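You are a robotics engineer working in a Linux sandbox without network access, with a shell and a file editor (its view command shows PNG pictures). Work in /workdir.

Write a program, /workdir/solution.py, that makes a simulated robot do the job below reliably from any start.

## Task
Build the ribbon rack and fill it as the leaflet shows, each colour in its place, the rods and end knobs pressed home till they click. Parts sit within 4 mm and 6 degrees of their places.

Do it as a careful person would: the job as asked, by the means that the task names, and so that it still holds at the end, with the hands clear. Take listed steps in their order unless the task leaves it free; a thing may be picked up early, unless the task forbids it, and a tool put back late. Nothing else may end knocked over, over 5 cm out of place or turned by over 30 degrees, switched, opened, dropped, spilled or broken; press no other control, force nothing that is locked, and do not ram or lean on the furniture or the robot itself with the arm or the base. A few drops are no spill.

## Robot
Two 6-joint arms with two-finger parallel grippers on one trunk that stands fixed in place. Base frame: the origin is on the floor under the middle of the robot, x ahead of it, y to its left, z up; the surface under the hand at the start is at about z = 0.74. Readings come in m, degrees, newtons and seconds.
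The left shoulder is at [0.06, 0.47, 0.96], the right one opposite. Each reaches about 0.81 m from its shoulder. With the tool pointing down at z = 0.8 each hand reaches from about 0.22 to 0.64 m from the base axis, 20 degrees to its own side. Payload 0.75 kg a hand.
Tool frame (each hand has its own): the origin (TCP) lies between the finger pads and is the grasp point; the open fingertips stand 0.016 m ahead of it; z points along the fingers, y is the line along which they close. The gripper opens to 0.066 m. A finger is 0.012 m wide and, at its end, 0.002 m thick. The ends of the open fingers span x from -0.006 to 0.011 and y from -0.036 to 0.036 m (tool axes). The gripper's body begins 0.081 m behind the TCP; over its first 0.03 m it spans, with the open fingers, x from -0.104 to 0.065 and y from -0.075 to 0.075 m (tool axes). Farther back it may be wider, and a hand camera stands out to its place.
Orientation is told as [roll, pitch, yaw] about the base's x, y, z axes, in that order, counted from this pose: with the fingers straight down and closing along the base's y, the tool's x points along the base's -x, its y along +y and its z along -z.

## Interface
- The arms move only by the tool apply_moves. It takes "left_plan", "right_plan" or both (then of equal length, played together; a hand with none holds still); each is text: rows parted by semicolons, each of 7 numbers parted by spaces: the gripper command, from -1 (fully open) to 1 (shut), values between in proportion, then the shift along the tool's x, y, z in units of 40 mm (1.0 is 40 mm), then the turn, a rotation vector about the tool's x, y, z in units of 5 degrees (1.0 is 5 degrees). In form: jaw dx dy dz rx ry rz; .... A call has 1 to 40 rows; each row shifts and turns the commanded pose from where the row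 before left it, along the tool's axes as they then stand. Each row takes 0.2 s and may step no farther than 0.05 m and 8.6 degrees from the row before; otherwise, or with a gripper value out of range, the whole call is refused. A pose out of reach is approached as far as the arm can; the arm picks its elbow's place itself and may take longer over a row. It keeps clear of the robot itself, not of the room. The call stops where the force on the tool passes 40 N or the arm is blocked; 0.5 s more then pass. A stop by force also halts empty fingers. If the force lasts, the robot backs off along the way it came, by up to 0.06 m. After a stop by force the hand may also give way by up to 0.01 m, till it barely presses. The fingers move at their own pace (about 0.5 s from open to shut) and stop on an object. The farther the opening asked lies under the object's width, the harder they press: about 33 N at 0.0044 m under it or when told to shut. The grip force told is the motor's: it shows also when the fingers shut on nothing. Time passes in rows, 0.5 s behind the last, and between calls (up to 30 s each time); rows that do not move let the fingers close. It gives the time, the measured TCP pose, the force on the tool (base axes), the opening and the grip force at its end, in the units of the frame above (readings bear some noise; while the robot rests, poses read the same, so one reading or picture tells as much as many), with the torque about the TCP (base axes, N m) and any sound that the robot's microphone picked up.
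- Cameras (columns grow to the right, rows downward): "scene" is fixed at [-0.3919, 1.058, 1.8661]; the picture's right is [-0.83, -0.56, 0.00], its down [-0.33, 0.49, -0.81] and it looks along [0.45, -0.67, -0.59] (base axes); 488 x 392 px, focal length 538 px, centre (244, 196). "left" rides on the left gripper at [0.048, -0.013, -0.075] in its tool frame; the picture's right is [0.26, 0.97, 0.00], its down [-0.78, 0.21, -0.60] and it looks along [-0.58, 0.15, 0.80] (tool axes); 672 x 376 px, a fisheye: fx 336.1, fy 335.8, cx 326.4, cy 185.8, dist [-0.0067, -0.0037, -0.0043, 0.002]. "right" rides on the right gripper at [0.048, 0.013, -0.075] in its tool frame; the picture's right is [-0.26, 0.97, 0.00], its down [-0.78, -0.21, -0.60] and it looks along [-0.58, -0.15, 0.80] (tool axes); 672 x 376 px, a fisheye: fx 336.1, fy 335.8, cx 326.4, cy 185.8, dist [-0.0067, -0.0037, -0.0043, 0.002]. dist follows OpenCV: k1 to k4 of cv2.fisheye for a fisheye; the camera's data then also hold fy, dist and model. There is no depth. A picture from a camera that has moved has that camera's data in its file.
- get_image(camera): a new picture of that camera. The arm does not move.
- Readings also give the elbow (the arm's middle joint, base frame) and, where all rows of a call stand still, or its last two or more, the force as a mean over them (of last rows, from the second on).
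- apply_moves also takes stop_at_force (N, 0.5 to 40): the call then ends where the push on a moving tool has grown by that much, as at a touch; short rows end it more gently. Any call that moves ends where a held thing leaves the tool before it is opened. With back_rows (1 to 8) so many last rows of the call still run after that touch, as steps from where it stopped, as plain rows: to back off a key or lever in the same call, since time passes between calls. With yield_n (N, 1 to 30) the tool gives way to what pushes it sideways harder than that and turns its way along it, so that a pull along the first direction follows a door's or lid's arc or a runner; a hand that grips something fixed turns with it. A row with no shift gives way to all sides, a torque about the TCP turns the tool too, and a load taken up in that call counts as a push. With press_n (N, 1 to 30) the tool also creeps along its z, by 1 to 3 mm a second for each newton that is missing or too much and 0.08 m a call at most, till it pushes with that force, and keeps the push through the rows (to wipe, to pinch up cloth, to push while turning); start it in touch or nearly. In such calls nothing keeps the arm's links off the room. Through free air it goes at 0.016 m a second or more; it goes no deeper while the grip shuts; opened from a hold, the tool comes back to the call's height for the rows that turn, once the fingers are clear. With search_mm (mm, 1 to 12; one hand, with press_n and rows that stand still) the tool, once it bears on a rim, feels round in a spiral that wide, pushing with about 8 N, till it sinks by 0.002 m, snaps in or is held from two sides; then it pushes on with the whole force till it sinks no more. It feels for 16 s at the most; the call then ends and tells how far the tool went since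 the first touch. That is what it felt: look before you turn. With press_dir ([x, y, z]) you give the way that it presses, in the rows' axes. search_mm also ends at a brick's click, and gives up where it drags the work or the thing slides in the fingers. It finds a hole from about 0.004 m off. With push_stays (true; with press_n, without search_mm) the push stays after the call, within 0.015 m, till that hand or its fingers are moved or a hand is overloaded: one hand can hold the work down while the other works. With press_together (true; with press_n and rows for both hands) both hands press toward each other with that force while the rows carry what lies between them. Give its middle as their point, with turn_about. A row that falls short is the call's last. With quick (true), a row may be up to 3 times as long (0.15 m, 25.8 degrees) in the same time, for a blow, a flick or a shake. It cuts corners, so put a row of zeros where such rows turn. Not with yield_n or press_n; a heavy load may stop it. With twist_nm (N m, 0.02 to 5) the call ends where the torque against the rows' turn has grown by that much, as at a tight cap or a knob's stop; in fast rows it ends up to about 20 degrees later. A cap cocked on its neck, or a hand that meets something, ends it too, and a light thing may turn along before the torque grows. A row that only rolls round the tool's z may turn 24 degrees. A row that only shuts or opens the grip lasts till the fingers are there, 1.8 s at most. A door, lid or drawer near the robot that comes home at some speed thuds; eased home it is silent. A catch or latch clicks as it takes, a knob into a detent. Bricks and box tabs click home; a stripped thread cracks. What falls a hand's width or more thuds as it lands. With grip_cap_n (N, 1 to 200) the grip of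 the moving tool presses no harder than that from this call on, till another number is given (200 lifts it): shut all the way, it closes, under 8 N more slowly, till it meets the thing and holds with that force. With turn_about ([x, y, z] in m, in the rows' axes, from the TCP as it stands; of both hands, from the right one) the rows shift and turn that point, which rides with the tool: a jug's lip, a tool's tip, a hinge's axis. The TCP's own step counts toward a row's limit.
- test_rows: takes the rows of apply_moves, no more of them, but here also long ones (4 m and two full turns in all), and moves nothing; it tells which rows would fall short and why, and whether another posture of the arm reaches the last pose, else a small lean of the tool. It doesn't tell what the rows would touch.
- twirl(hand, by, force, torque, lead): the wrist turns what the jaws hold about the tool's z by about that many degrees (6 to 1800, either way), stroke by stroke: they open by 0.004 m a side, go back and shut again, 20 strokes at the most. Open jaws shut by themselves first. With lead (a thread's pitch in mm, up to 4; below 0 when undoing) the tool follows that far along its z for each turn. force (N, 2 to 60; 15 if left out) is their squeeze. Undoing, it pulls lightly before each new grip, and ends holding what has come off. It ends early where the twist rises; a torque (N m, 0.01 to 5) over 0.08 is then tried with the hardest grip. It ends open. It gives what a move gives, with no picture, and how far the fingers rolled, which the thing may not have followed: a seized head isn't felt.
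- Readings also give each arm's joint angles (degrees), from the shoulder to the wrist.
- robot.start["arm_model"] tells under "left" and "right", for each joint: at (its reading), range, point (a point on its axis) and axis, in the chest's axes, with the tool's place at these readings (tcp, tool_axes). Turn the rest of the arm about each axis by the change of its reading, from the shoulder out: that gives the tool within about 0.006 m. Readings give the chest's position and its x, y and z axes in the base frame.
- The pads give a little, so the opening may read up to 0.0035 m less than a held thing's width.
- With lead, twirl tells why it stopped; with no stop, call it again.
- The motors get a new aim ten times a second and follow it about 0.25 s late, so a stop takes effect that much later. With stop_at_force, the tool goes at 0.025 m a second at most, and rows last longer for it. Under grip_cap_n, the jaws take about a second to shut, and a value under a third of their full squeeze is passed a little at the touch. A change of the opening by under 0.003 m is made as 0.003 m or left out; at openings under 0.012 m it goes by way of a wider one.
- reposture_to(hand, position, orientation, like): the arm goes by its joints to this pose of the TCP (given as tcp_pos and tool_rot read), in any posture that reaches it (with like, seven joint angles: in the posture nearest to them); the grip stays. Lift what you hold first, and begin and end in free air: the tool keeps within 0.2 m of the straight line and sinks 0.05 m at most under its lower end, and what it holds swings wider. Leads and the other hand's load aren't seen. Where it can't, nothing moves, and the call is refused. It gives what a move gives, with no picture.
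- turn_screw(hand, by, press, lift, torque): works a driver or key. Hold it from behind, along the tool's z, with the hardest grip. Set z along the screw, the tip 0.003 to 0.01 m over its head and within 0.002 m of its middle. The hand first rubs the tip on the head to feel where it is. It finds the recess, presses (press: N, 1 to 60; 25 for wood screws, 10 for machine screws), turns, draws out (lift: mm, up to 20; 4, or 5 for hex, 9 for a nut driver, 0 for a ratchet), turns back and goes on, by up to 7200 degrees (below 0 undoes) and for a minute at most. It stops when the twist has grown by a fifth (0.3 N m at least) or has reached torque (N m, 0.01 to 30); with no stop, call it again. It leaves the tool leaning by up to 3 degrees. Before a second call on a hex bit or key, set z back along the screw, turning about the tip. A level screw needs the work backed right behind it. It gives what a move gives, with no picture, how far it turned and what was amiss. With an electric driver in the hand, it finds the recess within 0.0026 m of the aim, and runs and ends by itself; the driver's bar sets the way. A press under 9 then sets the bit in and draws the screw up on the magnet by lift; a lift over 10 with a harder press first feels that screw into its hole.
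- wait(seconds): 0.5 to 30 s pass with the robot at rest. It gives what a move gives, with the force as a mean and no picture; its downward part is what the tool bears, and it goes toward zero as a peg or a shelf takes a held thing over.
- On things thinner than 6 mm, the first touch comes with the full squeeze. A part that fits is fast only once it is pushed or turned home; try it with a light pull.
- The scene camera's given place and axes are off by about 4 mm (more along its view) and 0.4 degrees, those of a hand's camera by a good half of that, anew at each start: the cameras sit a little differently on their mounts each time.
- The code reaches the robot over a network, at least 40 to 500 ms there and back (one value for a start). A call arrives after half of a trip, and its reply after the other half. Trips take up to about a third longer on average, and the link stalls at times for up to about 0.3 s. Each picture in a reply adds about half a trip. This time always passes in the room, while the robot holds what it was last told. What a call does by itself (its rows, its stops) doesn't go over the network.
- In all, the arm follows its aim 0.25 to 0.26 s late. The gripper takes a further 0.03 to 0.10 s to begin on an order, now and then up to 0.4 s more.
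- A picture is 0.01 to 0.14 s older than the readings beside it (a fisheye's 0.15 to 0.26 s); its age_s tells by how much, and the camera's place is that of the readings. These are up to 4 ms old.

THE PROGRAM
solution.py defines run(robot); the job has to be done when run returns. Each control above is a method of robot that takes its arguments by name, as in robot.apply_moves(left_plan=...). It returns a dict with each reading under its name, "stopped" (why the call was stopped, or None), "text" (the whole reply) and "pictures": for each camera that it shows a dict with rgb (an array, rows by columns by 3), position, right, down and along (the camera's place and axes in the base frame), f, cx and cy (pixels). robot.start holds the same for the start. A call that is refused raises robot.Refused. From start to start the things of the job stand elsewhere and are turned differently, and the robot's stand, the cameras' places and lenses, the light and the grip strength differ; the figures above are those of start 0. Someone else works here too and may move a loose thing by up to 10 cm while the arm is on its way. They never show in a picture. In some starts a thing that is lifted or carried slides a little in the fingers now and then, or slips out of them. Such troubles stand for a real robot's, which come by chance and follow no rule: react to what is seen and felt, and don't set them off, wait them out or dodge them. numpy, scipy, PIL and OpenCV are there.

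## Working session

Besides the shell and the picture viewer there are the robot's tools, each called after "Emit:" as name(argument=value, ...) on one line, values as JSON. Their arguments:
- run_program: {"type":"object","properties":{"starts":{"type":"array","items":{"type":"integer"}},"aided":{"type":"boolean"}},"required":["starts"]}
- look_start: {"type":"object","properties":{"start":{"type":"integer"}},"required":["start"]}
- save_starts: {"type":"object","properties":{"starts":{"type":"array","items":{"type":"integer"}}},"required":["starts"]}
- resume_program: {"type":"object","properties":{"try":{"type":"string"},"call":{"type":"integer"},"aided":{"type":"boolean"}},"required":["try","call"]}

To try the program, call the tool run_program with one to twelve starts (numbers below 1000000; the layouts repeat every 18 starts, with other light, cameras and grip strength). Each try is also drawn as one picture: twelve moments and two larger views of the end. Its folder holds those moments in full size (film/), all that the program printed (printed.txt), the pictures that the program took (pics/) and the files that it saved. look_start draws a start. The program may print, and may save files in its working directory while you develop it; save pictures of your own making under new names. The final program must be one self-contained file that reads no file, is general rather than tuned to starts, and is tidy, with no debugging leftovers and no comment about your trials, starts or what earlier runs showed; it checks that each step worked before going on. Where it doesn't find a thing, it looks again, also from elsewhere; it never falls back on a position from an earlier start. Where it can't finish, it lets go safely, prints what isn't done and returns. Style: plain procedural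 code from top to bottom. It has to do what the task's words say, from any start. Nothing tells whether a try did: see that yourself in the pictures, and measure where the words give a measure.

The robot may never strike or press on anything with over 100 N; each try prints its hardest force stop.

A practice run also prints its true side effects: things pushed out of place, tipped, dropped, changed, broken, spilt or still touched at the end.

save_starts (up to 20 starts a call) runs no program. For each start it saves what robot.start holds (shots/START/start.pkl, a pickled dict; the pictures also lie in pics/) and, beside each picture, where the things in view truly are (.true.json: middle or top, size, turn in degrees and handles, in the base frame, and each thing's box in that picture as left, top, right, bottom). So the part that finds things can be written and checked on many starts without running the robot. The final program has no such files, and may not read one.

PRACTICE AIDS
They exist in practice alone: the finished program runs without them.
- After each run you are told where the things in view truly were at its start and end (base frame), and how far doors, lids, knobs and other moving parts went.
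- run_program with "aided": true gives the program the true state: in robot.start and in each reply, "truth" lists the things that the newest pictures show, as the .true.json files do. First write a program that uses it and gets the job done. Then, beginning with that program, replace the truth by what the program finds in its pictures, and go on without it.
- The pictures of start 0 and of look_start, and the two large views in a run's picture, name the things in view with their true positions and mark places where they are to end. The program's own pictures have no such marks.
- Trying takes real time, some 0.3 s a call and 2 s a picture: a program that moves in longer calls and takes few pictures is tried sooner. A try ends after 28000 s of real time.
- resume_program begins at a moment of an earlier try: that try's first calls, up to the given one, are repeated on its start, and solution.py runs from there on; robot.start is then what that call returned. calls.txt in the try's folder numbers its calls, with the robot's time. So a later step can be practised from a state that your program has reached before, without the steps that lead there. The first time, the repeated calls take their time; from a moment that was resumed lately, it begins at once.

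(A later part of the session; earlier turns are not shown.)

```bash
cd /workdir/w; cat p9_main.py
```

```text
# ---------------------------------------------------------------- picking parts up

places = {}      # for each part, in the leaflet's order: what it goes on, its pose there, the way in, how many mm it goes in


def list_places():
    places.clear()
    places["upright"] = "base", shift(SLOT_X, SLOT_Y, 0.5), -Z, TENON
    for rod, (x, z) in zip(RODS, ROD_HOLES):
        places[rod] = "upright", shift(x, -UPRIGHT_HALF, z), Y, PEG
    for rod, end, colours in zip(RODS, ROD_ENDS, LEAFLET):
        for k, colour in enumerate(colours):
            name = next(name for name in SPOOLS if things[name]["shape"]["colour"] == colour and name not in places)
            face = COLLAR + 2 + SPOOL_WIDTH * k
            places[name] = rod, shift(0, -face - SPOOL_WIDTH / 2, 0), Y, end - face
    for rod, end, knob in zip(RODS, ROD_ENDS, KNOBS):
        places[knob] = rod, shift(0, -end, 0), Y, KNOB_HALF
    places["bar"] = "base", shift(BAR_X, BAR_Y, BAR_SHOULDER), -Z, BAR_FOOT - BAR_SHOULDER


def place_of(name, out=0, aside=(0, 0, 0)):
    """A part's place in the room, some mm out along its way in."""
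    parent, seat, way, _ = places[name]
    return where(parent) @ seat @ shift(*(aside - way * out))


def short_by(name):
    """How many mm a part still has to go in."""
    return -(inverse(place_of(name)) @ where(name))[:3, 3] @ places[name][2] / MM


def aim_at(hand, name, out, aside=(0, 0, 0)):
    return place_of(name, out, aside) @ on(name, hand)


def check_hold(hands, name, also=()):
    """Lets some hands look how a part lies in the fingers."""
    unsettle(name, 1.5, 1.5)
    marks = follow([snap(hand) for hand in hands], [name, *also])
    if not seen(marks, name, 0.6, 8):
        raise Trouble(f"the {name} does not lie in the fingers as it did")
    return marks


def let_go(hand, back=50):
    arms[hand]["weight"] = 0
    grip(hand, min(OPEN, arms[hand]["gap"] + RELEASE + MM), 2)
    move(hand, where(hand) @ shift(0, 0, -back), 15)


def close_in(hand, name, way, counted):
    """From before a grasp: looks, moves in, shuts the fingers and lets the part ride on the hand."""
    G, planned, giver = way["grasp"], where(name), [OTHER[hand]] * (held_by(OTHER[hand]) == name)
    for back in (24, 0):
        for loose in giver + [root(name)]:
            unsettle(loose, 1.5, 0.5)
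        view = snap(hand)
        found = seen(follow([view], giver + [name]), name, 0.75 if giver else 0.6, 8)
        if found and name in KNOBS:
            tell_ends(view, name)
        distance, angle = apart(planned, where(name))
        if not found or distance > 0.02 or angle > 15:
            raise Trouble(f"the {name} is not where it was")
        move(hand, where(name) @ G @ shift(0, 0, -back), 20 if back else 10)
    grip(hand, 0, 4)
    if abs(arms[hand]["gap"] - way["width"] + MM) > 3 * MM:
        grip(hand, way["opening"])
        move(hand, where(hand) @ shift(0, 0, -50), 15)
        raise Trouble(f"the {name} is not between the fingers")
    unsettle(root(name), 1.5, 0.5)
    off = to_twist(on(hand, name) @ G) * [1, 0, 1, 0, 1, 0]
    A = adjoint(counted)
    put(name, hand, from_twist(off) @ inverse(counted), A @ spread([1, 0.15, 1], [0.4, 1.5, 0.4]) @ A.T)
    arms[hand]["weight"] = 2.5 * (name == "upright")


def on_its_way(name):
    """Whether a part sits on its rod or in its hole, be it short of its place."""
    _, _, way, depth = places[name]
    aside = np.cross((inverse(place_of(name)) @ where(name))[:3, 3], way)
    return np.linalg.norm(aside) < 12 * MM and -12 < short_by(name) < depth + 5


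def drawn_out(hand, name):
    """The tool's pose at which the part that it holds is clear of its rod or hole."""
    _, _, way, depth = places[name]
    return moved(where(hand), -place_of(name)[:3, :3] @ way * (depth + 14 - short_by(name)) * MM)


def lift(hand, name):
    """Lifts a part that has just been gripped, or draws it off its rod or out of its hole. Leaves it if it is caught."""
    here = where(hand)
    goal = drawn_out(hand, name) if on_its_way(name) else raised(hand, here, here[2, 3] + 0.04)
    move(hand, goal, 5 if on_its_way(name) else 12, free=False)
    if apart(where(hand), goal)[0] > 9 * MM:
        move(hand, here, 12, free=False)
        hand_over(name, None)
        let_go(hand)
        raise Trouble(f"the {name} is caught")


def take(hand, name, way, counted, meet):
    """One step of a plan: a hand takes a part from where it lies, or from the other hand at a meeting pose."""
    other, before = OTHER[hand], way["grasp"] @ shift(0, 0, -65)
    log("step", hand, name, "merit", round(way["merit"], 2), "G", tw(way["grasp"]).round(), "q", joints_for(hand, (where(name) if meet is None else meet) @ way["grasp"]).round())
    if things[name]["parent"] == hand:
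        put(name, hand, inverse(counted), adjoint(counted) @ spread(1, 1) @ adjoint(counted).T)
    elif meet is None:
        clear_way(hand, where(name) @ way["grasp"])
        travel({hand: where(name) @ before}, {hand: way["opening"]})
        close_in(hand, name, way, counted)
        lift(hand, name)
    else:
        travel({hand: meet @ before}, {hand: way["opening"]})
        travel({other: meet @ on(name, other)})
        check_hold([other], name)
        close_in(hand, name, way, counted)
        let_go(other)


def put_down(hand, poses):
    """Sets what a hand holds on the table, at the first of some poses or else as it is held."""
    name = held_by(hand)
    if poses:
        T = poses[0] @ on(name, hand)
    else:
        around, points = obstacles(hand), hand_points(hand, arms[hand]["gap"], True)
        spots = [world["middle"] + [x, y, 0] for x in np.arange(-0.13, 0.14, 0.04) for y in np.arange(-0.52, 0.53, 0.04)]
        poses = [tool_pose(spot, bearing(hand, spot), 15) for spot in spots]
        poses = [moved(T, Z * (TABLE - apply(T, points)[:, 2].min())) for T in poses]
        T = max(poses, key=lambda T: min(clearance(apply(T, points), around, 0.05, 0), ease(hand, T) / 600))
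    clear_way(hand, T)
    travel({hand: moved(T, Z * 0.03)})
    move(hand, moved(T, -Z * MM), 5, free=False)
    hand_over(name, None)
    loosen(name, spread(2, 3))
    let_go(hand)


def fetch(name, hands):
    """Gets a part into one of these hands, held so that it can be put in its place. Gives that hand. A knob
    that is held by the wrong end stays so when it is passed over, so it is laid down and taken anew."""
    goals = [place_of(name), place_of(name, places[name][3] + 35)]
    for _ in range(5):
        steps, ready = plan_carry(name, goals, hands)
        holder = things[name]["parent"]
        if not ready and name in KNOBS and holder in HANDS:
            rest = next((T for T in resting_poses(holder)[:10] if plan_carry(name, goals, hands, T)[1]), None)
            if rest is not None:
                put_down(holder, [rest])
                locate(name)
                continue
        if not steps:
            break
        for hand, way, counted, meet in steps:
            take(hand, name, way, counted, meet)
        if ready:
            return hand
        check_hold([hand], name)
    if things[name]["parent"] in HANDS:
        put_down(things[name]["parent"], resting_poses(things[name]["parent"]))
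    raise Trouble(f"there is no way to hold the {name} for its place")


# ---------------------------------------------------------------- putting parts in

NUDGES = [(0, 0), (0, 0), (-1.2, 0), (0, -1.2), (0, 1.2), (1.2, 0)]
PRESSED = RODS + KNOBS


def look_at_rack(hand):
    unsettle("base", 1.5, 0.5)
    marks = look(hand, ["base"])
    if agreement(marks, "base")[1] < 0.65:
        raise Trouble("the rack is not where it was")
    return marks


def post_watcher(hand, name):
    """Brings the other hand to where it sees a held part's place from the side."""
    parent, seat, _, depth = places[name]
    other, tools = OTHER[hand], [aim_at(hand, name, out) for out in (0, depth + 35, depth + 70)]
    spot, distance, azimuth = place_of(name)[:3, 3], 0.2, 0
    if parent == "base":
        spot, distance, azimuth = apply(where("base"), seat[:3, 3] * [1, 1, 0]), 0.25, 75 * SIDE[other]
    T = plan_gaze(other, spot, distance, heading(where("base")) + azimuth, 55, tools)
    clear_way(other, T)
    travel({other: T}, {other: OPEN})
    look_at_rack(other)


def watch(hand, name):
    """Looks at a held part and at the rack; both hands do, unless it is a spool."""
    unsettle("base", 1, 0.3)
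    if name != "upright":
        relax("upright", places["upright"][1], 0.75, spread([0.3, 0.3, 0.2], [0.8, 0.1, 0.25]))
    parent = places[name][0]
    if parent in RODS:
        relax(parent, places[parent][1], 0.75, spread([0.15, 0.3, 0.15], [0.6, 0, 0.6]))
    if agreement(check_hold([hand] if name in SPOOLS else [OTHER[hand], hand], name, ["base"]), "base")[1] < 0.65:
        raise Trouble("the rack is not where it was")


def line_up(hand, name, out, aside):
    for _ in range(4):
        move(hand, aim_at(hand, name, out, aside), 10)
        watch(hand, name)
        distance, angle = apart(where(hand), aim_at(hand, name, out, aside))
        if distance < 3.5 * MM and angle < 2.5:
            return
    raise Trouble(f"the {name} does not line up with its place")


def yielding(hand, name):
    """The arm gives more in some directions than in others. Gives how far aside a hand has to aim, for each mm
    that it aims ahead, to push a part straight in."""
    T, way = place_of(name), places[name][2]
    J = joint_twists(hand, joints_for(hand, aim_at(hand, name, 0)))
    J = T[:3, :3].T @ (J[:3] - skew(T[:3, 3]) @ J[3:])
    give = J @ (way @ J / STIFFNESS)
    return give / (give @ way) - way


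def wiggle(hand, name):
    """Works a part that has caught some mm further in, by a straight push with small circles."""
    aside = yielding(hand, name)
    aside *= min(4, 3.5 / np.linalg.norm(aside))
    circles = [turn(places[name][2], angle) @ unit(aside) * 1.5 for angle in range(0, 720, 60)]
    drive({hand: [aim_at(hand, name, short_by(name) - 4, aside + off) for off in circles + [0, -aside / 3]]}, free=False)
    watch(hand, name)
    log("   wiggled", name, aside.round(1), tw(inverse(place_of(name)) @ where(name)).round(1))


def enter(hand, name):
    """Brings a held part past the rim at which it could catch. A close fit is aimed a little to the side from
    which the part slides toward its hole when it touches."""
    _, _, way, depth = places[name]
    rim = depth - TIP * (name in SPOOLS)
    for u, v in NUDGES:
        aside = u * X + v * np.cross(X, way) + (name not in SPOOLS) * unit(yielding(hand, name))
        line_up(hand, name, depth + 7, aside)
        log("   lined up", name, aside.round(1), tw(inverse(place_of(name, depth + 7, aside)) @ where(name)).round(1), "hold", tw(on(hand, name)).round(1))
        for deep, enough in ((8, 4),) if name in SPOOLS else ((4.5, 1.5), (8.5, 4.5)):
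            move(hand, aim_at(hand, name, rim - deep, aside * (deep < 8.5)), 3, free=False)
            watch(hand, name)
            log("   entered", name, deep, round(rim - short_by(name), 1), tw(inverse(place_of(name)) @ where(name)).round(1))
            if short_by(name) > rim - enough - 1:
                wiggle(hand, name)
            if short_by(name) > rim - enough:
                break
        else:
            return
        move(hand, drawn_out(hand, name), 5, free=False)
    raise Trouble(f"the {name} catches at its place")


def brace_at(off):
    return where("upright") @ shift(0, off, 0) @ world["brace"]


def steady(name, G):
    """Sets the left hand's shut fingertips behind the upright, in line with a part that the right hand will
    press with its tool at G."""
    parent, seat = places[name][:2]
    world["brace"] = plan_brace((seat if parent == "upright" else places[parent][1])[:3, 3], place_of(name) @ G)
    log("   brace", tw(world["brace"]).round())
    travel({"left": brace_at(30)}, {"left": 0})
    for off in (7, 1):
        look_at_rack("left")
        move("left", brace_at(off), 10, free=off > 1)


def press(name, G, most):
    """Presses a rod or a knob home against the left hand, harder and harder, till it clicks."""
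    axis = where("upright")[:3, 1]
    try:
        for force in range(4, most + 1, 4):
            if world["clicked"]:
                break
            push_with("left", -axis * (force + 4), apply(where("left"), [0.004, 0, 0.0157]))
            push_with("right", axis * force, place_of(name)[:3, 3])
            drive({"left": [brace_at(0)], "right": [place_of(name) @ G]}, free=False)
            log("   push", force, "short", tw(inverse(place_of(name)) @ where("right") @ inverse(G)).round(1))
    except Trouble as trouble:
        print(f"{name}: {trouble}")
    for hand in HANDS:
        push_with(hand)
    drive({"left": [brace_at(2)], "right": [where("right")]}, free=False)
    things[name]["fast"] = world["clicked"]


def shove(name):
    """Presses a knob that sits on its rod home with the right hand's shut fingertips."""
    ways = [style((0, -KNOB_HALF - 6, 0), 90, lean, 11, 0, 0, play=0) for lean in (35, 45, 55)]
    G = max(grasp_options("right", name, [place_of(name, -5)], ways), key=lambda way: way["merit"])["grasp"]
    world["clicked"] = False
    steady(name, G)
    travel({"right": place_of(name, 25) @ G}, {"right": 0})
    for out in (9, 3):
        look_at_rack("right")
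        move("right", place_of(name, out) @ G, 8, free=out > 3)
    press(name, G, 32)
    move("right", place_of(name, 25) @ G, 10, free=False)


def insert(name):
    """Takes a part to its place, puts it in and lets go."""
    parent, seat, _, depth = places[name]
    hand = fetch(name, HANDS if name == "upright" else ["right"])
    mark("held " + name)
    if name in SPOOLS:
        clear_way(hand, aim_at(hand, name, 0))
    else:
        post_watcher(hand, name)
    travel({hand: aim_at(hand, name, depth + 35)})
    watch(hand, name)
    world["clicked"] = False
    try:
        enter(hand, name)
        if name in PRESSED:
            steady(name, on(name, hand))
            press(name, on(name, hand), 32 if name in RODS else 12)
            if name in RODS and not things[name]["fast"]:
                raise Trouble(f"the {name} has not clicked")
        else:
            move(hand, aim_at(hand, name, -2.5 * (parent == "base")), 8 if name in SPOOLS else 4, free=False)
            if name not in SPOOLS:
                watch(hand, name)
            log("   seated", name, tw(inverse(place_of(name)) @ where(name)).round(1))
            if short_by(name) > (3 if name in SPOOLS else 1.5):
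                wiggle(hand, name)
            if short_by(name) > 3 or not near_place(name, 6):
                raise Trouble(f"the {name} stops short of its place")
    except Trouble:
        if held_by(hand) and short_by(name) < depth + 5:
            move(hand, drawn_out(hand, name), 5, free=False)
        raise
    if name in SPOOLS:
        put(name, parent, seat @ shift(0, 0, -1.8), spread([0.3, 1, 0.2], [1, 0, 1]))
    else:
        put(name, parent, seat, spread([0.3, 1, 0.3], 1) if name in PRESSED else spread(1, 1))
    let_go(hand)
    marks = look_at_rack(hand)
    log("   placed", name, "%d/%.2f" % support(marks.get(name, NO_MARKS)), tw(inverse(place_of(name)) @ where(name)).round(1), "base", tw(where("base")).round(1))
    if not seen(marks, name, 0.6, 8) or not in_place(name):
        raise Trouble(f"the {name} is not seen in its place")


def near_place(name, mm):
    T = inverse(place_of(name)) @ where(name)
    return np.linalg.norm(T[:3, 3]) < mm * MM and abs(T[1, 1]) > np.cos(6 * DEG)


def in_place(name):
    """Whether a part lies in its place, as far as is known."""
    return not lost(name) and root(name) == "base" and near_place(name, 4.5)


def done(name):
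    return things[name].get("fast") if name in PRESSED else in_place(name)


def install(name):
    for attempt in range(6):
        try:
            if attempt:
                for hand in HANDS:
                    make_room(hand)
                locate("base")
                if attempt > 1:
                    compare_arms(5)
                if things[name]["parent"] not in HANDS and not things[name].get("fast"):
                    locate(name, (-20, 0, 20)[attempt % 3])
            if not done(name) and not (name in KNOBS and in_place(name)):
                insert(name)
            if name in KNOBS and not done(name):
                shove(name)
            if not done(name):
                raise Trouble(f"the {name} has not clicked")
            mark("done " + name)
            return
        except Trouble as trouble:
            print(f"{name}: {trouble}")
            log("TROUBLE", name, trouble)
    raise Trouble(f"the {name} would not go in")


# ---------------------------------------------------------------- the job

def inspect():
    """Looks at the rack from both sides. Gives the parts that are not in their places."""
    counts = {name: np.zeros(2) for name in places}
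    for hand, azimuth in (("right", 50), ("left", -40)):
        make_room(OTHER[hand])
        travel({hand: plan_gaze(hand, apply(where("base"), [0, 0.02, 0.05]), 0.3, azimuth, 45)}, {hand: OPEN})
        for name, marks in look_at_rack(hand).items():
            points, share = support(marks)
            counts[name] = counts.get(name, 0) + np.array([points, points * share])
    log("   inspect", {name: counts[name].round() for name in places})
    return [name for name in places if not done(name) or counts[name][1] < 0.4 * counts[name][0] - 4]


def build():
    survey()
    list_places()
    mark("surveyed")
    place_base()
    mark("based")
    for name in places:
        install(name)


def run(robot):
    start_arms(robot)
    add_parts()
    job()


def job():
    try:
        build()
        wrong = inspect()
    except (Trouble, world["robot"].Refused) as trouble:
        print(f"Given up: {trouble}.")
        log("GIVEN UP", trouble)
        wrong = [name for name in places if not done(name)] or ["the rack"]
    for hand in HANDS:
        try:
            if held_by(hand):
                put_down(hand, resting_poses(hand))
            make_room(hand)
        except Trouble as trouble:
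            print(f"{hand} hand: {trouble}")
    print("Not done: " + ", ".join(wrong) if wrong else "The rack is built and filled.")
```

```bash
cd /workdir/w; cat p4_find.py
```

```text
# ---------------------------------------------------------------- finding things

def footprints(group, T, eye, height, size, cell):
    """For each colour of some shapes that lie at T: where the eye sees it, cast on a level plane."""
    labels = np.zeros((size, size), np.uint8)
    colours = sorted({form["colour"] for form, _ in group})
    for form, place in group:
        for solid in form["solids"]:
            rays = apply(T @ place, solid["corners"]) - eye
            cast = eye[:2] + rays[:, :2] * (height - eye[2]) / np.minimum(rays[:, 2:], -0.02)
            corners = cv2.convexHull(((cast - T[:2, 3]) / cell + size // 2).astype(np.float32))
            cv2.fillConvexPoly(labels, (corners * 16).astype(np.int32), colours.index(form["colour"]) + 1, shift=4)
    return {colour: (labels == k + 1).astype(np.float32) for k, colour in enumerate(colours)}


def scan(view, group, rest, centre, reach, yaws, cell, known=()):
    """Slides and turns a group of shapes over the picture, as it lies level in a resting pose. Gives the
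    best pose for each turn with its score (1 at the most), the best first. known: things that cover their places."""
    eye = where(view["hand"] + " eye")[:3, 3]
    radius = max(np.linalg.norm(apply(place, solid["corners"]), axis=1).max()
                 for form, place in group for solid in form["solids"])
    half = int((radius * 1.3 + 0.012) / cell)
    steps = np.arange(-int(reach / cell) - half, int(reach / cell) + half + 1) * cell
    grid = np.stack(np.broadcast_arrays(centre[0] + steps, centre[1] + steps[:, None], rest[2, 3]), -1)
    pixels, shown = plane_pixels(view, grid)
    shown &= sample(paint(view, known, 2), pixels) < 0.5
    tints = tint(sample(view["image"], pixels)) - view["white"]
    evidence = {colour: ((2 * likeness(tints, colour) - 1) * shown).astype(np.float32)
                for colour in {form["colour"] for form, _ in group}}
    band = np.ones((2 * int(np.clip(radius / 12 / cell, 2, 3)) + 1,) * 2)
    results = []
    for yaw in yaws:
        T = pose(turn(Z, yaw), [centre[0], centre[1], 0]) @ rest
        scores = 0
        for colour, inside in footprints(group, T, eye, rest[2, 3], 2 * half + 1, cell).items():
            rim, around = inside - cv2.erode(inside, band), cv2.dilate(inside, band) - inside
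            template = sum(share * mask / (mask.sum() + 1) for share, mask in ((0.3, inside), (0.3, rim), (-0.4, around)))
            scores = scores + cv2.matchTemplate(evidence[colour], template, cv2.TM_CCORR) / len(evidence)
        _, score, _, (column, row) = cv2.minMaxLoc(scores)
        results.append((score, moved(T, [steps[column + half], steps[row + half], 0])))
    return sorted(results, key=lambda result: -result[0])


def seen(marks, name, share=0.6, count=12, kinds=(OUTLINE, HOLLOW, FAINT)):
    points, found = support(marks.get(name, NO_MARKS), kinds)
    return points >= count and found >= share


def save_filter():
    return snapshot(), world["cov"].copy(), {n: (t["parent"], t["lost"]) for n, t in things.items()}


def restore_filter(saved):
    world["cov"] = saved[1].copy()
    for name, (parent, lost) in saved[2].items():
        things[name].update(parent=parent, lost=lost)
    correct(saved[0], np.zeros(len(saved[1])))


def find_eye(view):
    """Finds how a camera sits on its hand by the fingers' outlines. Gives the share of them that was found."""
    hand, fits = view["hand"], []
    eye, fingers = hand + " eye", [f"{hand} finger {side}" for side in (-1, 1)]
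    for step in np.ndindex(3, 3, 3):
        put(eye, hand, moved(MOUNT[hand], (np.array(step) - 1) * 3 * MM), spread(1.5, 0.2))
        share = support(np.vstack(list(settle(view, fingers)[1].values())))[1]
        fits.append((share - apart(MOUNT[hand], things[eye]["pose"])[0] * 4, things[eye]["pose"]))
    share, T = max(fits, key=lambda option: option[0])
    put(eye, hand, pose(MOUNT[hand][:3, :3], T[:3, 3]), spread(0.8, 0.25))
    fit(view, fingers)
    view["fingers"] = paint(view, fingers, 5)
    return share


def freedom(name):
    """The frame, given in a thing's own, in whose xy plane it may slide: that of the pads, the level or, for
    a hand, that of the other hand's picture."""
    if name in HANDS:
        return pose(on(name, OTHER[name] + " eye")[:3, :3])
    if things[name]["parent"] in HANDS:
        return inverse(things[name]["pose"]) @ pose(turn(X, 90), [0.0025, 0, 0.008])
    return pose(where(name)[:3, :3].T)


def unsettle(name, mm, degrees):
    """Allows for a thing having slid."""
    A, tilt = adjoint(freedom(name)), degrees / 4 * (things[name]["parent"] in HANDS)
    loosen(name, A @ spread([mm, mm, mm * (name in HANDS)], [tilt, tilt, degrees]) @ A.T)


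def joined(marks):
    """The marks of several pictures, by thing."""
    return {name: np.vstack([one.get(name, NO_MARKS) for one in marks]) for name in things if any(name in one for one in marks)}


def fit_all(views, sought):
    for view in views:
        fit(view, sought)
    return joined([view["marks"] for view in views])


def second_guess(views, name, before, sought, steps):
    """Tries whether a thing fits the pictures better some steps off (along, across and round), starting from
    the filter as it was before them. Gives the filter from which the better fit starts."""
    first, first_marks = save_filter(), [view["marks"] for view in views]
    shown = [[other for other in marks if riding(other, name)] for marks in first_marks]
    mm = 8 if name in HANDS else 6 if things[name]["parent"] in HANDS else 12
    degrees = 2 if name in HANDS else 4 if name in HOLDERS else 12
    best = -np.inf, None
    for x, y, z in steps:
        restore_filter(before)
        F, marks = freedom(name), []
        things[name]["pose"] = things[name]["pose"] @ F @ shift(x * mm, y * mm, 0) @ pose(turn(Z, z * degrees)) @ inverse(F)
        unsettle(name, mm * 0.6, degrees * 0.6)
        for view, names in zip(views, shown):
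            if names:
                world["cov"], found = settle(view, names)
                marks.append(found)
        score, share = agreement(joined(marks), name)
        if score > best[0]:
            best = score, things[name]["pose"]
        if share > 0.87 and score > 30:
            break
    restore_filter(before)
    things[name]["pose"] = best[1]
    unsettle(name, mm * 0.6, degrees * 0.6)
    guess = save_filter()
    if agreement(fit_all(views, sought), name)[0] > max(0, agreement(joined(first_marks), name)[0]) * 1.1 + 8:
        return guess
    restore_filter(first)
    for view, marks in zip(views, first_marks):
        view["marks"] = marks
    return before


def follow(views, names):
    """Corrects the filter by some pictures, minding that these things may have slid. Gives the marks."""
    sought = list(dict.fromkeys(root(name) for name in names if not lost(name)))
    before = save_filter()
    marks = fit_all(views, sought)
    near = [(x, y, 0) for x in (0, -1, 1) for y in (0, -1, 1)] + [(0, 0, -1), (0, 0, 1)]
    far = [(x, y, z) for z in sorted(range(-8, 9), key=abs) for x, y in ((0, 0), (2, 0), (-2, 0), (0, 2), (0, -2))]
    for name in sought:
        for share, steps in [(0.8, near)] + [(0.65, far)] * (things[name]["parent"] in HANDS):
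            if agreement(marks, name)[1] < share:
                before = second_guess(views, name, before, sought, steps)
                marks = joined([view["marks"] for view in views])
    return marks


HOLDERS = ("mat", "tray", "base")
SPOOL_HOMES = [(x, y, 34) for x in (-98, 0, 98) for y in (84, 28, -28, -84)]
RODS, KNOBS, SPOOLS = ([f"{kind} {k + 1}" for k in range(n)] for kind, n in (("rod", 3), ("knob", 3), ("spool", 12)))
LEAFLET = [("red", "orange", "yellow", "green", "blue"), ("purple", "pink", "purple", "pink"), ("teal", "black", "teal")]
SPOOL_COLOURS = [colour for row in LEAFLET for colour in row]


def add_parts():
    """Enters all things, as not yet found, with the parts in their holders."""
    for name, form in (("mat", mat_shape()), ("tray", tray_shape()), ("base", base_shape()), ("bar", bar_shape()),
                       ("stand", stand_shape())):
        put(name, None, np.eye(4), spread(0, 0), form)
        things[name]["lost"] = True
    put("slab", None, np.eye(4), spread(0, 0), slab_shape())
    put("upright", "mat", shift(-0.3, -0.6, 7 + TENON), spread([0.5, 0.3, 0.1], [0.3, 0.1, 0.2]), upright_shape())
    for name, home, end in zip(RODS, ROD_HOMES, ROD_ENDS):
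        put(name, "mat", shift(*home), spread([0.3, 0.7, 0.2], [0.2, 0, 0.3]), rod_shape(end))
    for name, home in zip(KNOBS, KNOB_HOMES):
        put(name, "mat", shift(*home), spread([0.3, 0.7, 0.2], [0.3, 0, 0.5]), knob_shape())
    for name, home in zip(SPOOLS, SPOOL_HOMES):
        put(name, "tray", shift(*home), spread([0.3, 0.7, 0.2], [0.3, 0, 0.3]), spool_shape("ribbon"))


def read_colours(view):
    """Adds what the picture shows of each spool's colour to its votes."""
    camera = where(view["hand"] + " eye")
    for name in SPOOLS:
        T = where(name)
        up = unit((inverse(T) @ camera)[:3, 3] * [1, 0, 1])
        rim = np.array([turn(Y, a) @ up * SPOOL_RADIUS * MM + Y * y * MM for a in range(-40, 41, 10) for y in (-3, 0, 3)])
        pixels, shown = plane_pixels(view, apply(T, rim))
        tints = tint(sample(view["image"], pixels[shown])) - view["white"]
        votes = np.array([likeness(tints, colour).sum() for colour in SPOOL_COLOURS])
        things[name]["votes"] = things[name].get("votes", 0) + votes
    rows, columns = linear_sum_assignment([-np.sqrt(things[name]["votes"]) for name in SPOOLS])
    for row, column in zip(rows, columns):
        things[SPOOLS[row]]["shape"]["colour"] = SPOOL_COLOURS[column]
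        things[SPOOLS[row]]["sure"] = things[SPOOLS[row]]["votes"][column] > max(8, 0.8 * things[SPOOLS[row]]["votes"].max())


def sunk(name):
    """Whether a part would lie inside something other than the mat or the tray."""
    if name in HOLDERS:
        return False
    around = obstacles(name, ["mat", "tray", "stand"] + family("left") + family("right"))
    return clearance(apply(where(name), skin(things[name]["shape"])), around, 0, 0) < -4 * MM


def try_poses(view, name, candidates, cov):
    """Fits a thing to the picture from each of some poses in the room, and keeps the fit with the most edge
    points found, of two much alike the earlier. A thing that is about where it was known to be corrects the
    arm's errors too. Gives the filter as it was."""
    eye, saved, best = view["hand"] + " eye", save_filter(), None
    for T in candidates:
        off = to_twist(inverse(where(name)) @ T)
        if lost(name) or off @ np.linalg.solve(doubt(name, eye) + cov(T) + spread(3, 2), off) > 16:
            put(name, None, T, cov(T))
        else:
            measure(name, eye, inverse(where(eye)) @ T, cov(T) + spread(3, 2))
        fit(view, [name])
        score = agreement(view["marks"], name)[0] - 1000 * sunk(name)
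        if best is None or score > best[0] + 2:
            best = score, view["marks"], save_filter()
        restore_filter(saved)
    restore_filter(best[2])
    view["marks"] = best[1]
    return saved


def level(mm, degrees, up=0.1, tilt=0.05):
    """The covariance of a thing that lies on something level, as a function of its pose."""
    return lambda T: spread([mm, mm, up], [tilt, tilt, degrees], T[:3, :3].T)


def find_holder(view, name, centre, yaws):
    """Looks for the mat, the tray or the base, with the parts that are on it."""
    parts = sorted(family(name)[1:], key=lambda part: on(name, part)[2, 3])
    group = [(things[one]["shape"], on(name, one)) for one in [name] + parts]
    rest = pose(None, [0, 0, TABLE + BASE_SIZE[2] * MM * (name == "base")])
    T = scan(view, group, rest, centre, 0.2, yaws, 5 * MM)[0][1]
    T = scan(view, group, rest, T[:2, 3], 0.05, heading(T) + np.arange(-6, 7, 2), 3 * MM)[0][1]
    bare = name == "base" and not parts
    saved = try_poses(view, name, [T @ pose(turn(Z, yaw)) for yaw in ((0, 90, 180, 270) if bare else (0,))], level(8, 3))
    marks = view["marks"]
    shown = [part for part in parts if seen(marks, part, 0, 8)]
    if (seen(marks, name, 0.7, 50) and 2 * sum(seen(marks, part, 0.6, 8) for part in shown) >= len(shown)
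            and (not bare or seen(marks, name, 0.6, 30, [HOLLOW]))):
        return True
    restore_filter(saved)
    return False


def rests(name):
    """The ways a part can lie on something level: its pose over that, and through how many degrees it may be turned."""
    if name == "bar":
        return [(shift(0, 0, BAR_FOOT), 180)] + [(shift(0, 0, 7.5) @ pose(turn(Y, a)), 360) for a in (90, 112)]
    if name == "upright":
        return [(shift(0, 0, TENON), 360)] + [(shift(0, 0, UPRIGHT_HALF) @ pose(turn(X, a)), 360) for a in (90, -90)]
    if name in RODS:
        return [(shift(0, 0, 11.2) @ pose(turn(X, 3.5)), 360)]
    radius, half = (SPOOL_RADIUS, SPOOL_WIDTH / 2) if name in SPOOLS else (KNOB_RADIUS, KNOB_HALF)
    flat = [(shift(0, 0, half) @ pose(turn(X, a)), 1) for a in ((90,) if name in SPOOLS else (90, -90))]
    return flat + [(shift(0, 0, radius), 180 if name in SPOOLS else 360)]


def ground(points):
    """The height of the table, or of the holder that lies on it, under the highest placed of some points."""
    height = TABLE
    for name in HOLDERS:
        plate = things[name]["shape"]["solids"][0]["corners"]
        local = apply(inverse(where(name)), points)
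        if not lost(name) and ((local > plate.min(0)) & (local < plate.max(0)))[:, :2].all(1).any():
            height = max(height, apply(where(name), plate)[:, 2].max())
    return height


def loose_poses(view, name, centre):
    """The poses at which a picture may show a part that lies about by itself."""
    form, eye = things[name]["shape"], where(view["hand"] + " eye")[:3, 3]
    alike = [other for other, thing in things.items() if thing["shape"] and thing["shape"]["colour"] == form["colour"]
             and not lost(other) and other not in (name, *HOLDERS)] + ["tray"] * (name == "bar")
    candidates = []
    for rest, turns in rests(name):
        found = scan(view, [(form, np.eye(4))], moved(rest, Z * (TABLE + 4 * MM)), centre, 0.18, range(0, turns, 10),
                     2 * MM, alike)
        kept = []
        for score, T in found:
            if len(kept) < 3 and score > 0.1 and all(apart(T, other)[0] > 0.012 or apart(T, other)[1] > 25 for other in kept):
                kept.append(T)
        for T in kept:
            rise = ground(T[None, :3, 3]) - TABLE - 4 * MM
            candidates.append(moved(T, (eye - T[:3, 3]) * rise / (eye[2] - T[2, 3])))
    return [T for T in candidates if T[0, 3] > world["middle"][0] - 0.195]      # short of the table's brown edge


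def find_loose(view, name, centre, followed):
    """Looks for a part that lies about by itself. If it has been followed in this picture, that fit stays
    unless another is clearly better."""
    present, marks, axis = save_filter(), view["marks"], where(name)[:3, 1]
    candidates = loose_poses(view, name, centre)
    least = agreement(marks, name)[0] * 1.1 + 3 if followed else 0
    things[name].update(parent=None, pose=where(name), lost=True)
    if candidates:
        without = try_poses(view, name, sorted(candidates, key=lambda T: -T[:3, 1] @ axis), level(4, 6, 3, 6))
        if seen(view["marks"], name, 0.7, 14) and agreement(view["marks"], name)[0] > least and not sunk(name):
            return True
        restore_filter(without)
    if followed:
        restore_filter(present)
        view["marks"] = marks
    return followed


def tell_ends(view, name):
    """Turns a knob's pose end for end if the face in view lacks the hole that it should have, or the other way round."""
    hand, thing = view["hand"], things[name]
    T = on(hand + " eye", name)
    eye = inverse(T)[:3, 3]
    spokes = apply(T, np.array([Y * np.sign(eye[1]) * KNOB_HALF + turn(Y, angle) @ X * radius for angle in range(0, 360, 30)
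                                for radius in (1, 2, 3, 3.6, 4.2, 4.8, 7, 8.5)]) * MM)
    pixels = project(view["lens"], spokes)
    others = [other for other in things if things[other]["shape"] and not lost(other) and other not in (name, hand)]
    if (abs(unit(eye)[1]) < 0.36 or np.linalg.norm(eye) > 0.28 or not in_frame(view, pixels).all()
            or hidden(hand, spokes, others).any()):
        return
    light = sample(view["image"], pixels).mean(1).reshape(12, -1) + 5
    if (np.median(light[:, :-2].min(1) / light[:, -2:].mean(1)) < 0.7) != (eye[1] > 0):
        thing["pose"] = thing["pose"] @ pose(turn(X, 180))
        signs = np.array([1, -1, -1, 1, -1, -1])
        world["cov"][thing["at"], :] *= signs[:, None]
        world["cov"][:, thing["at"]] *= signs
```

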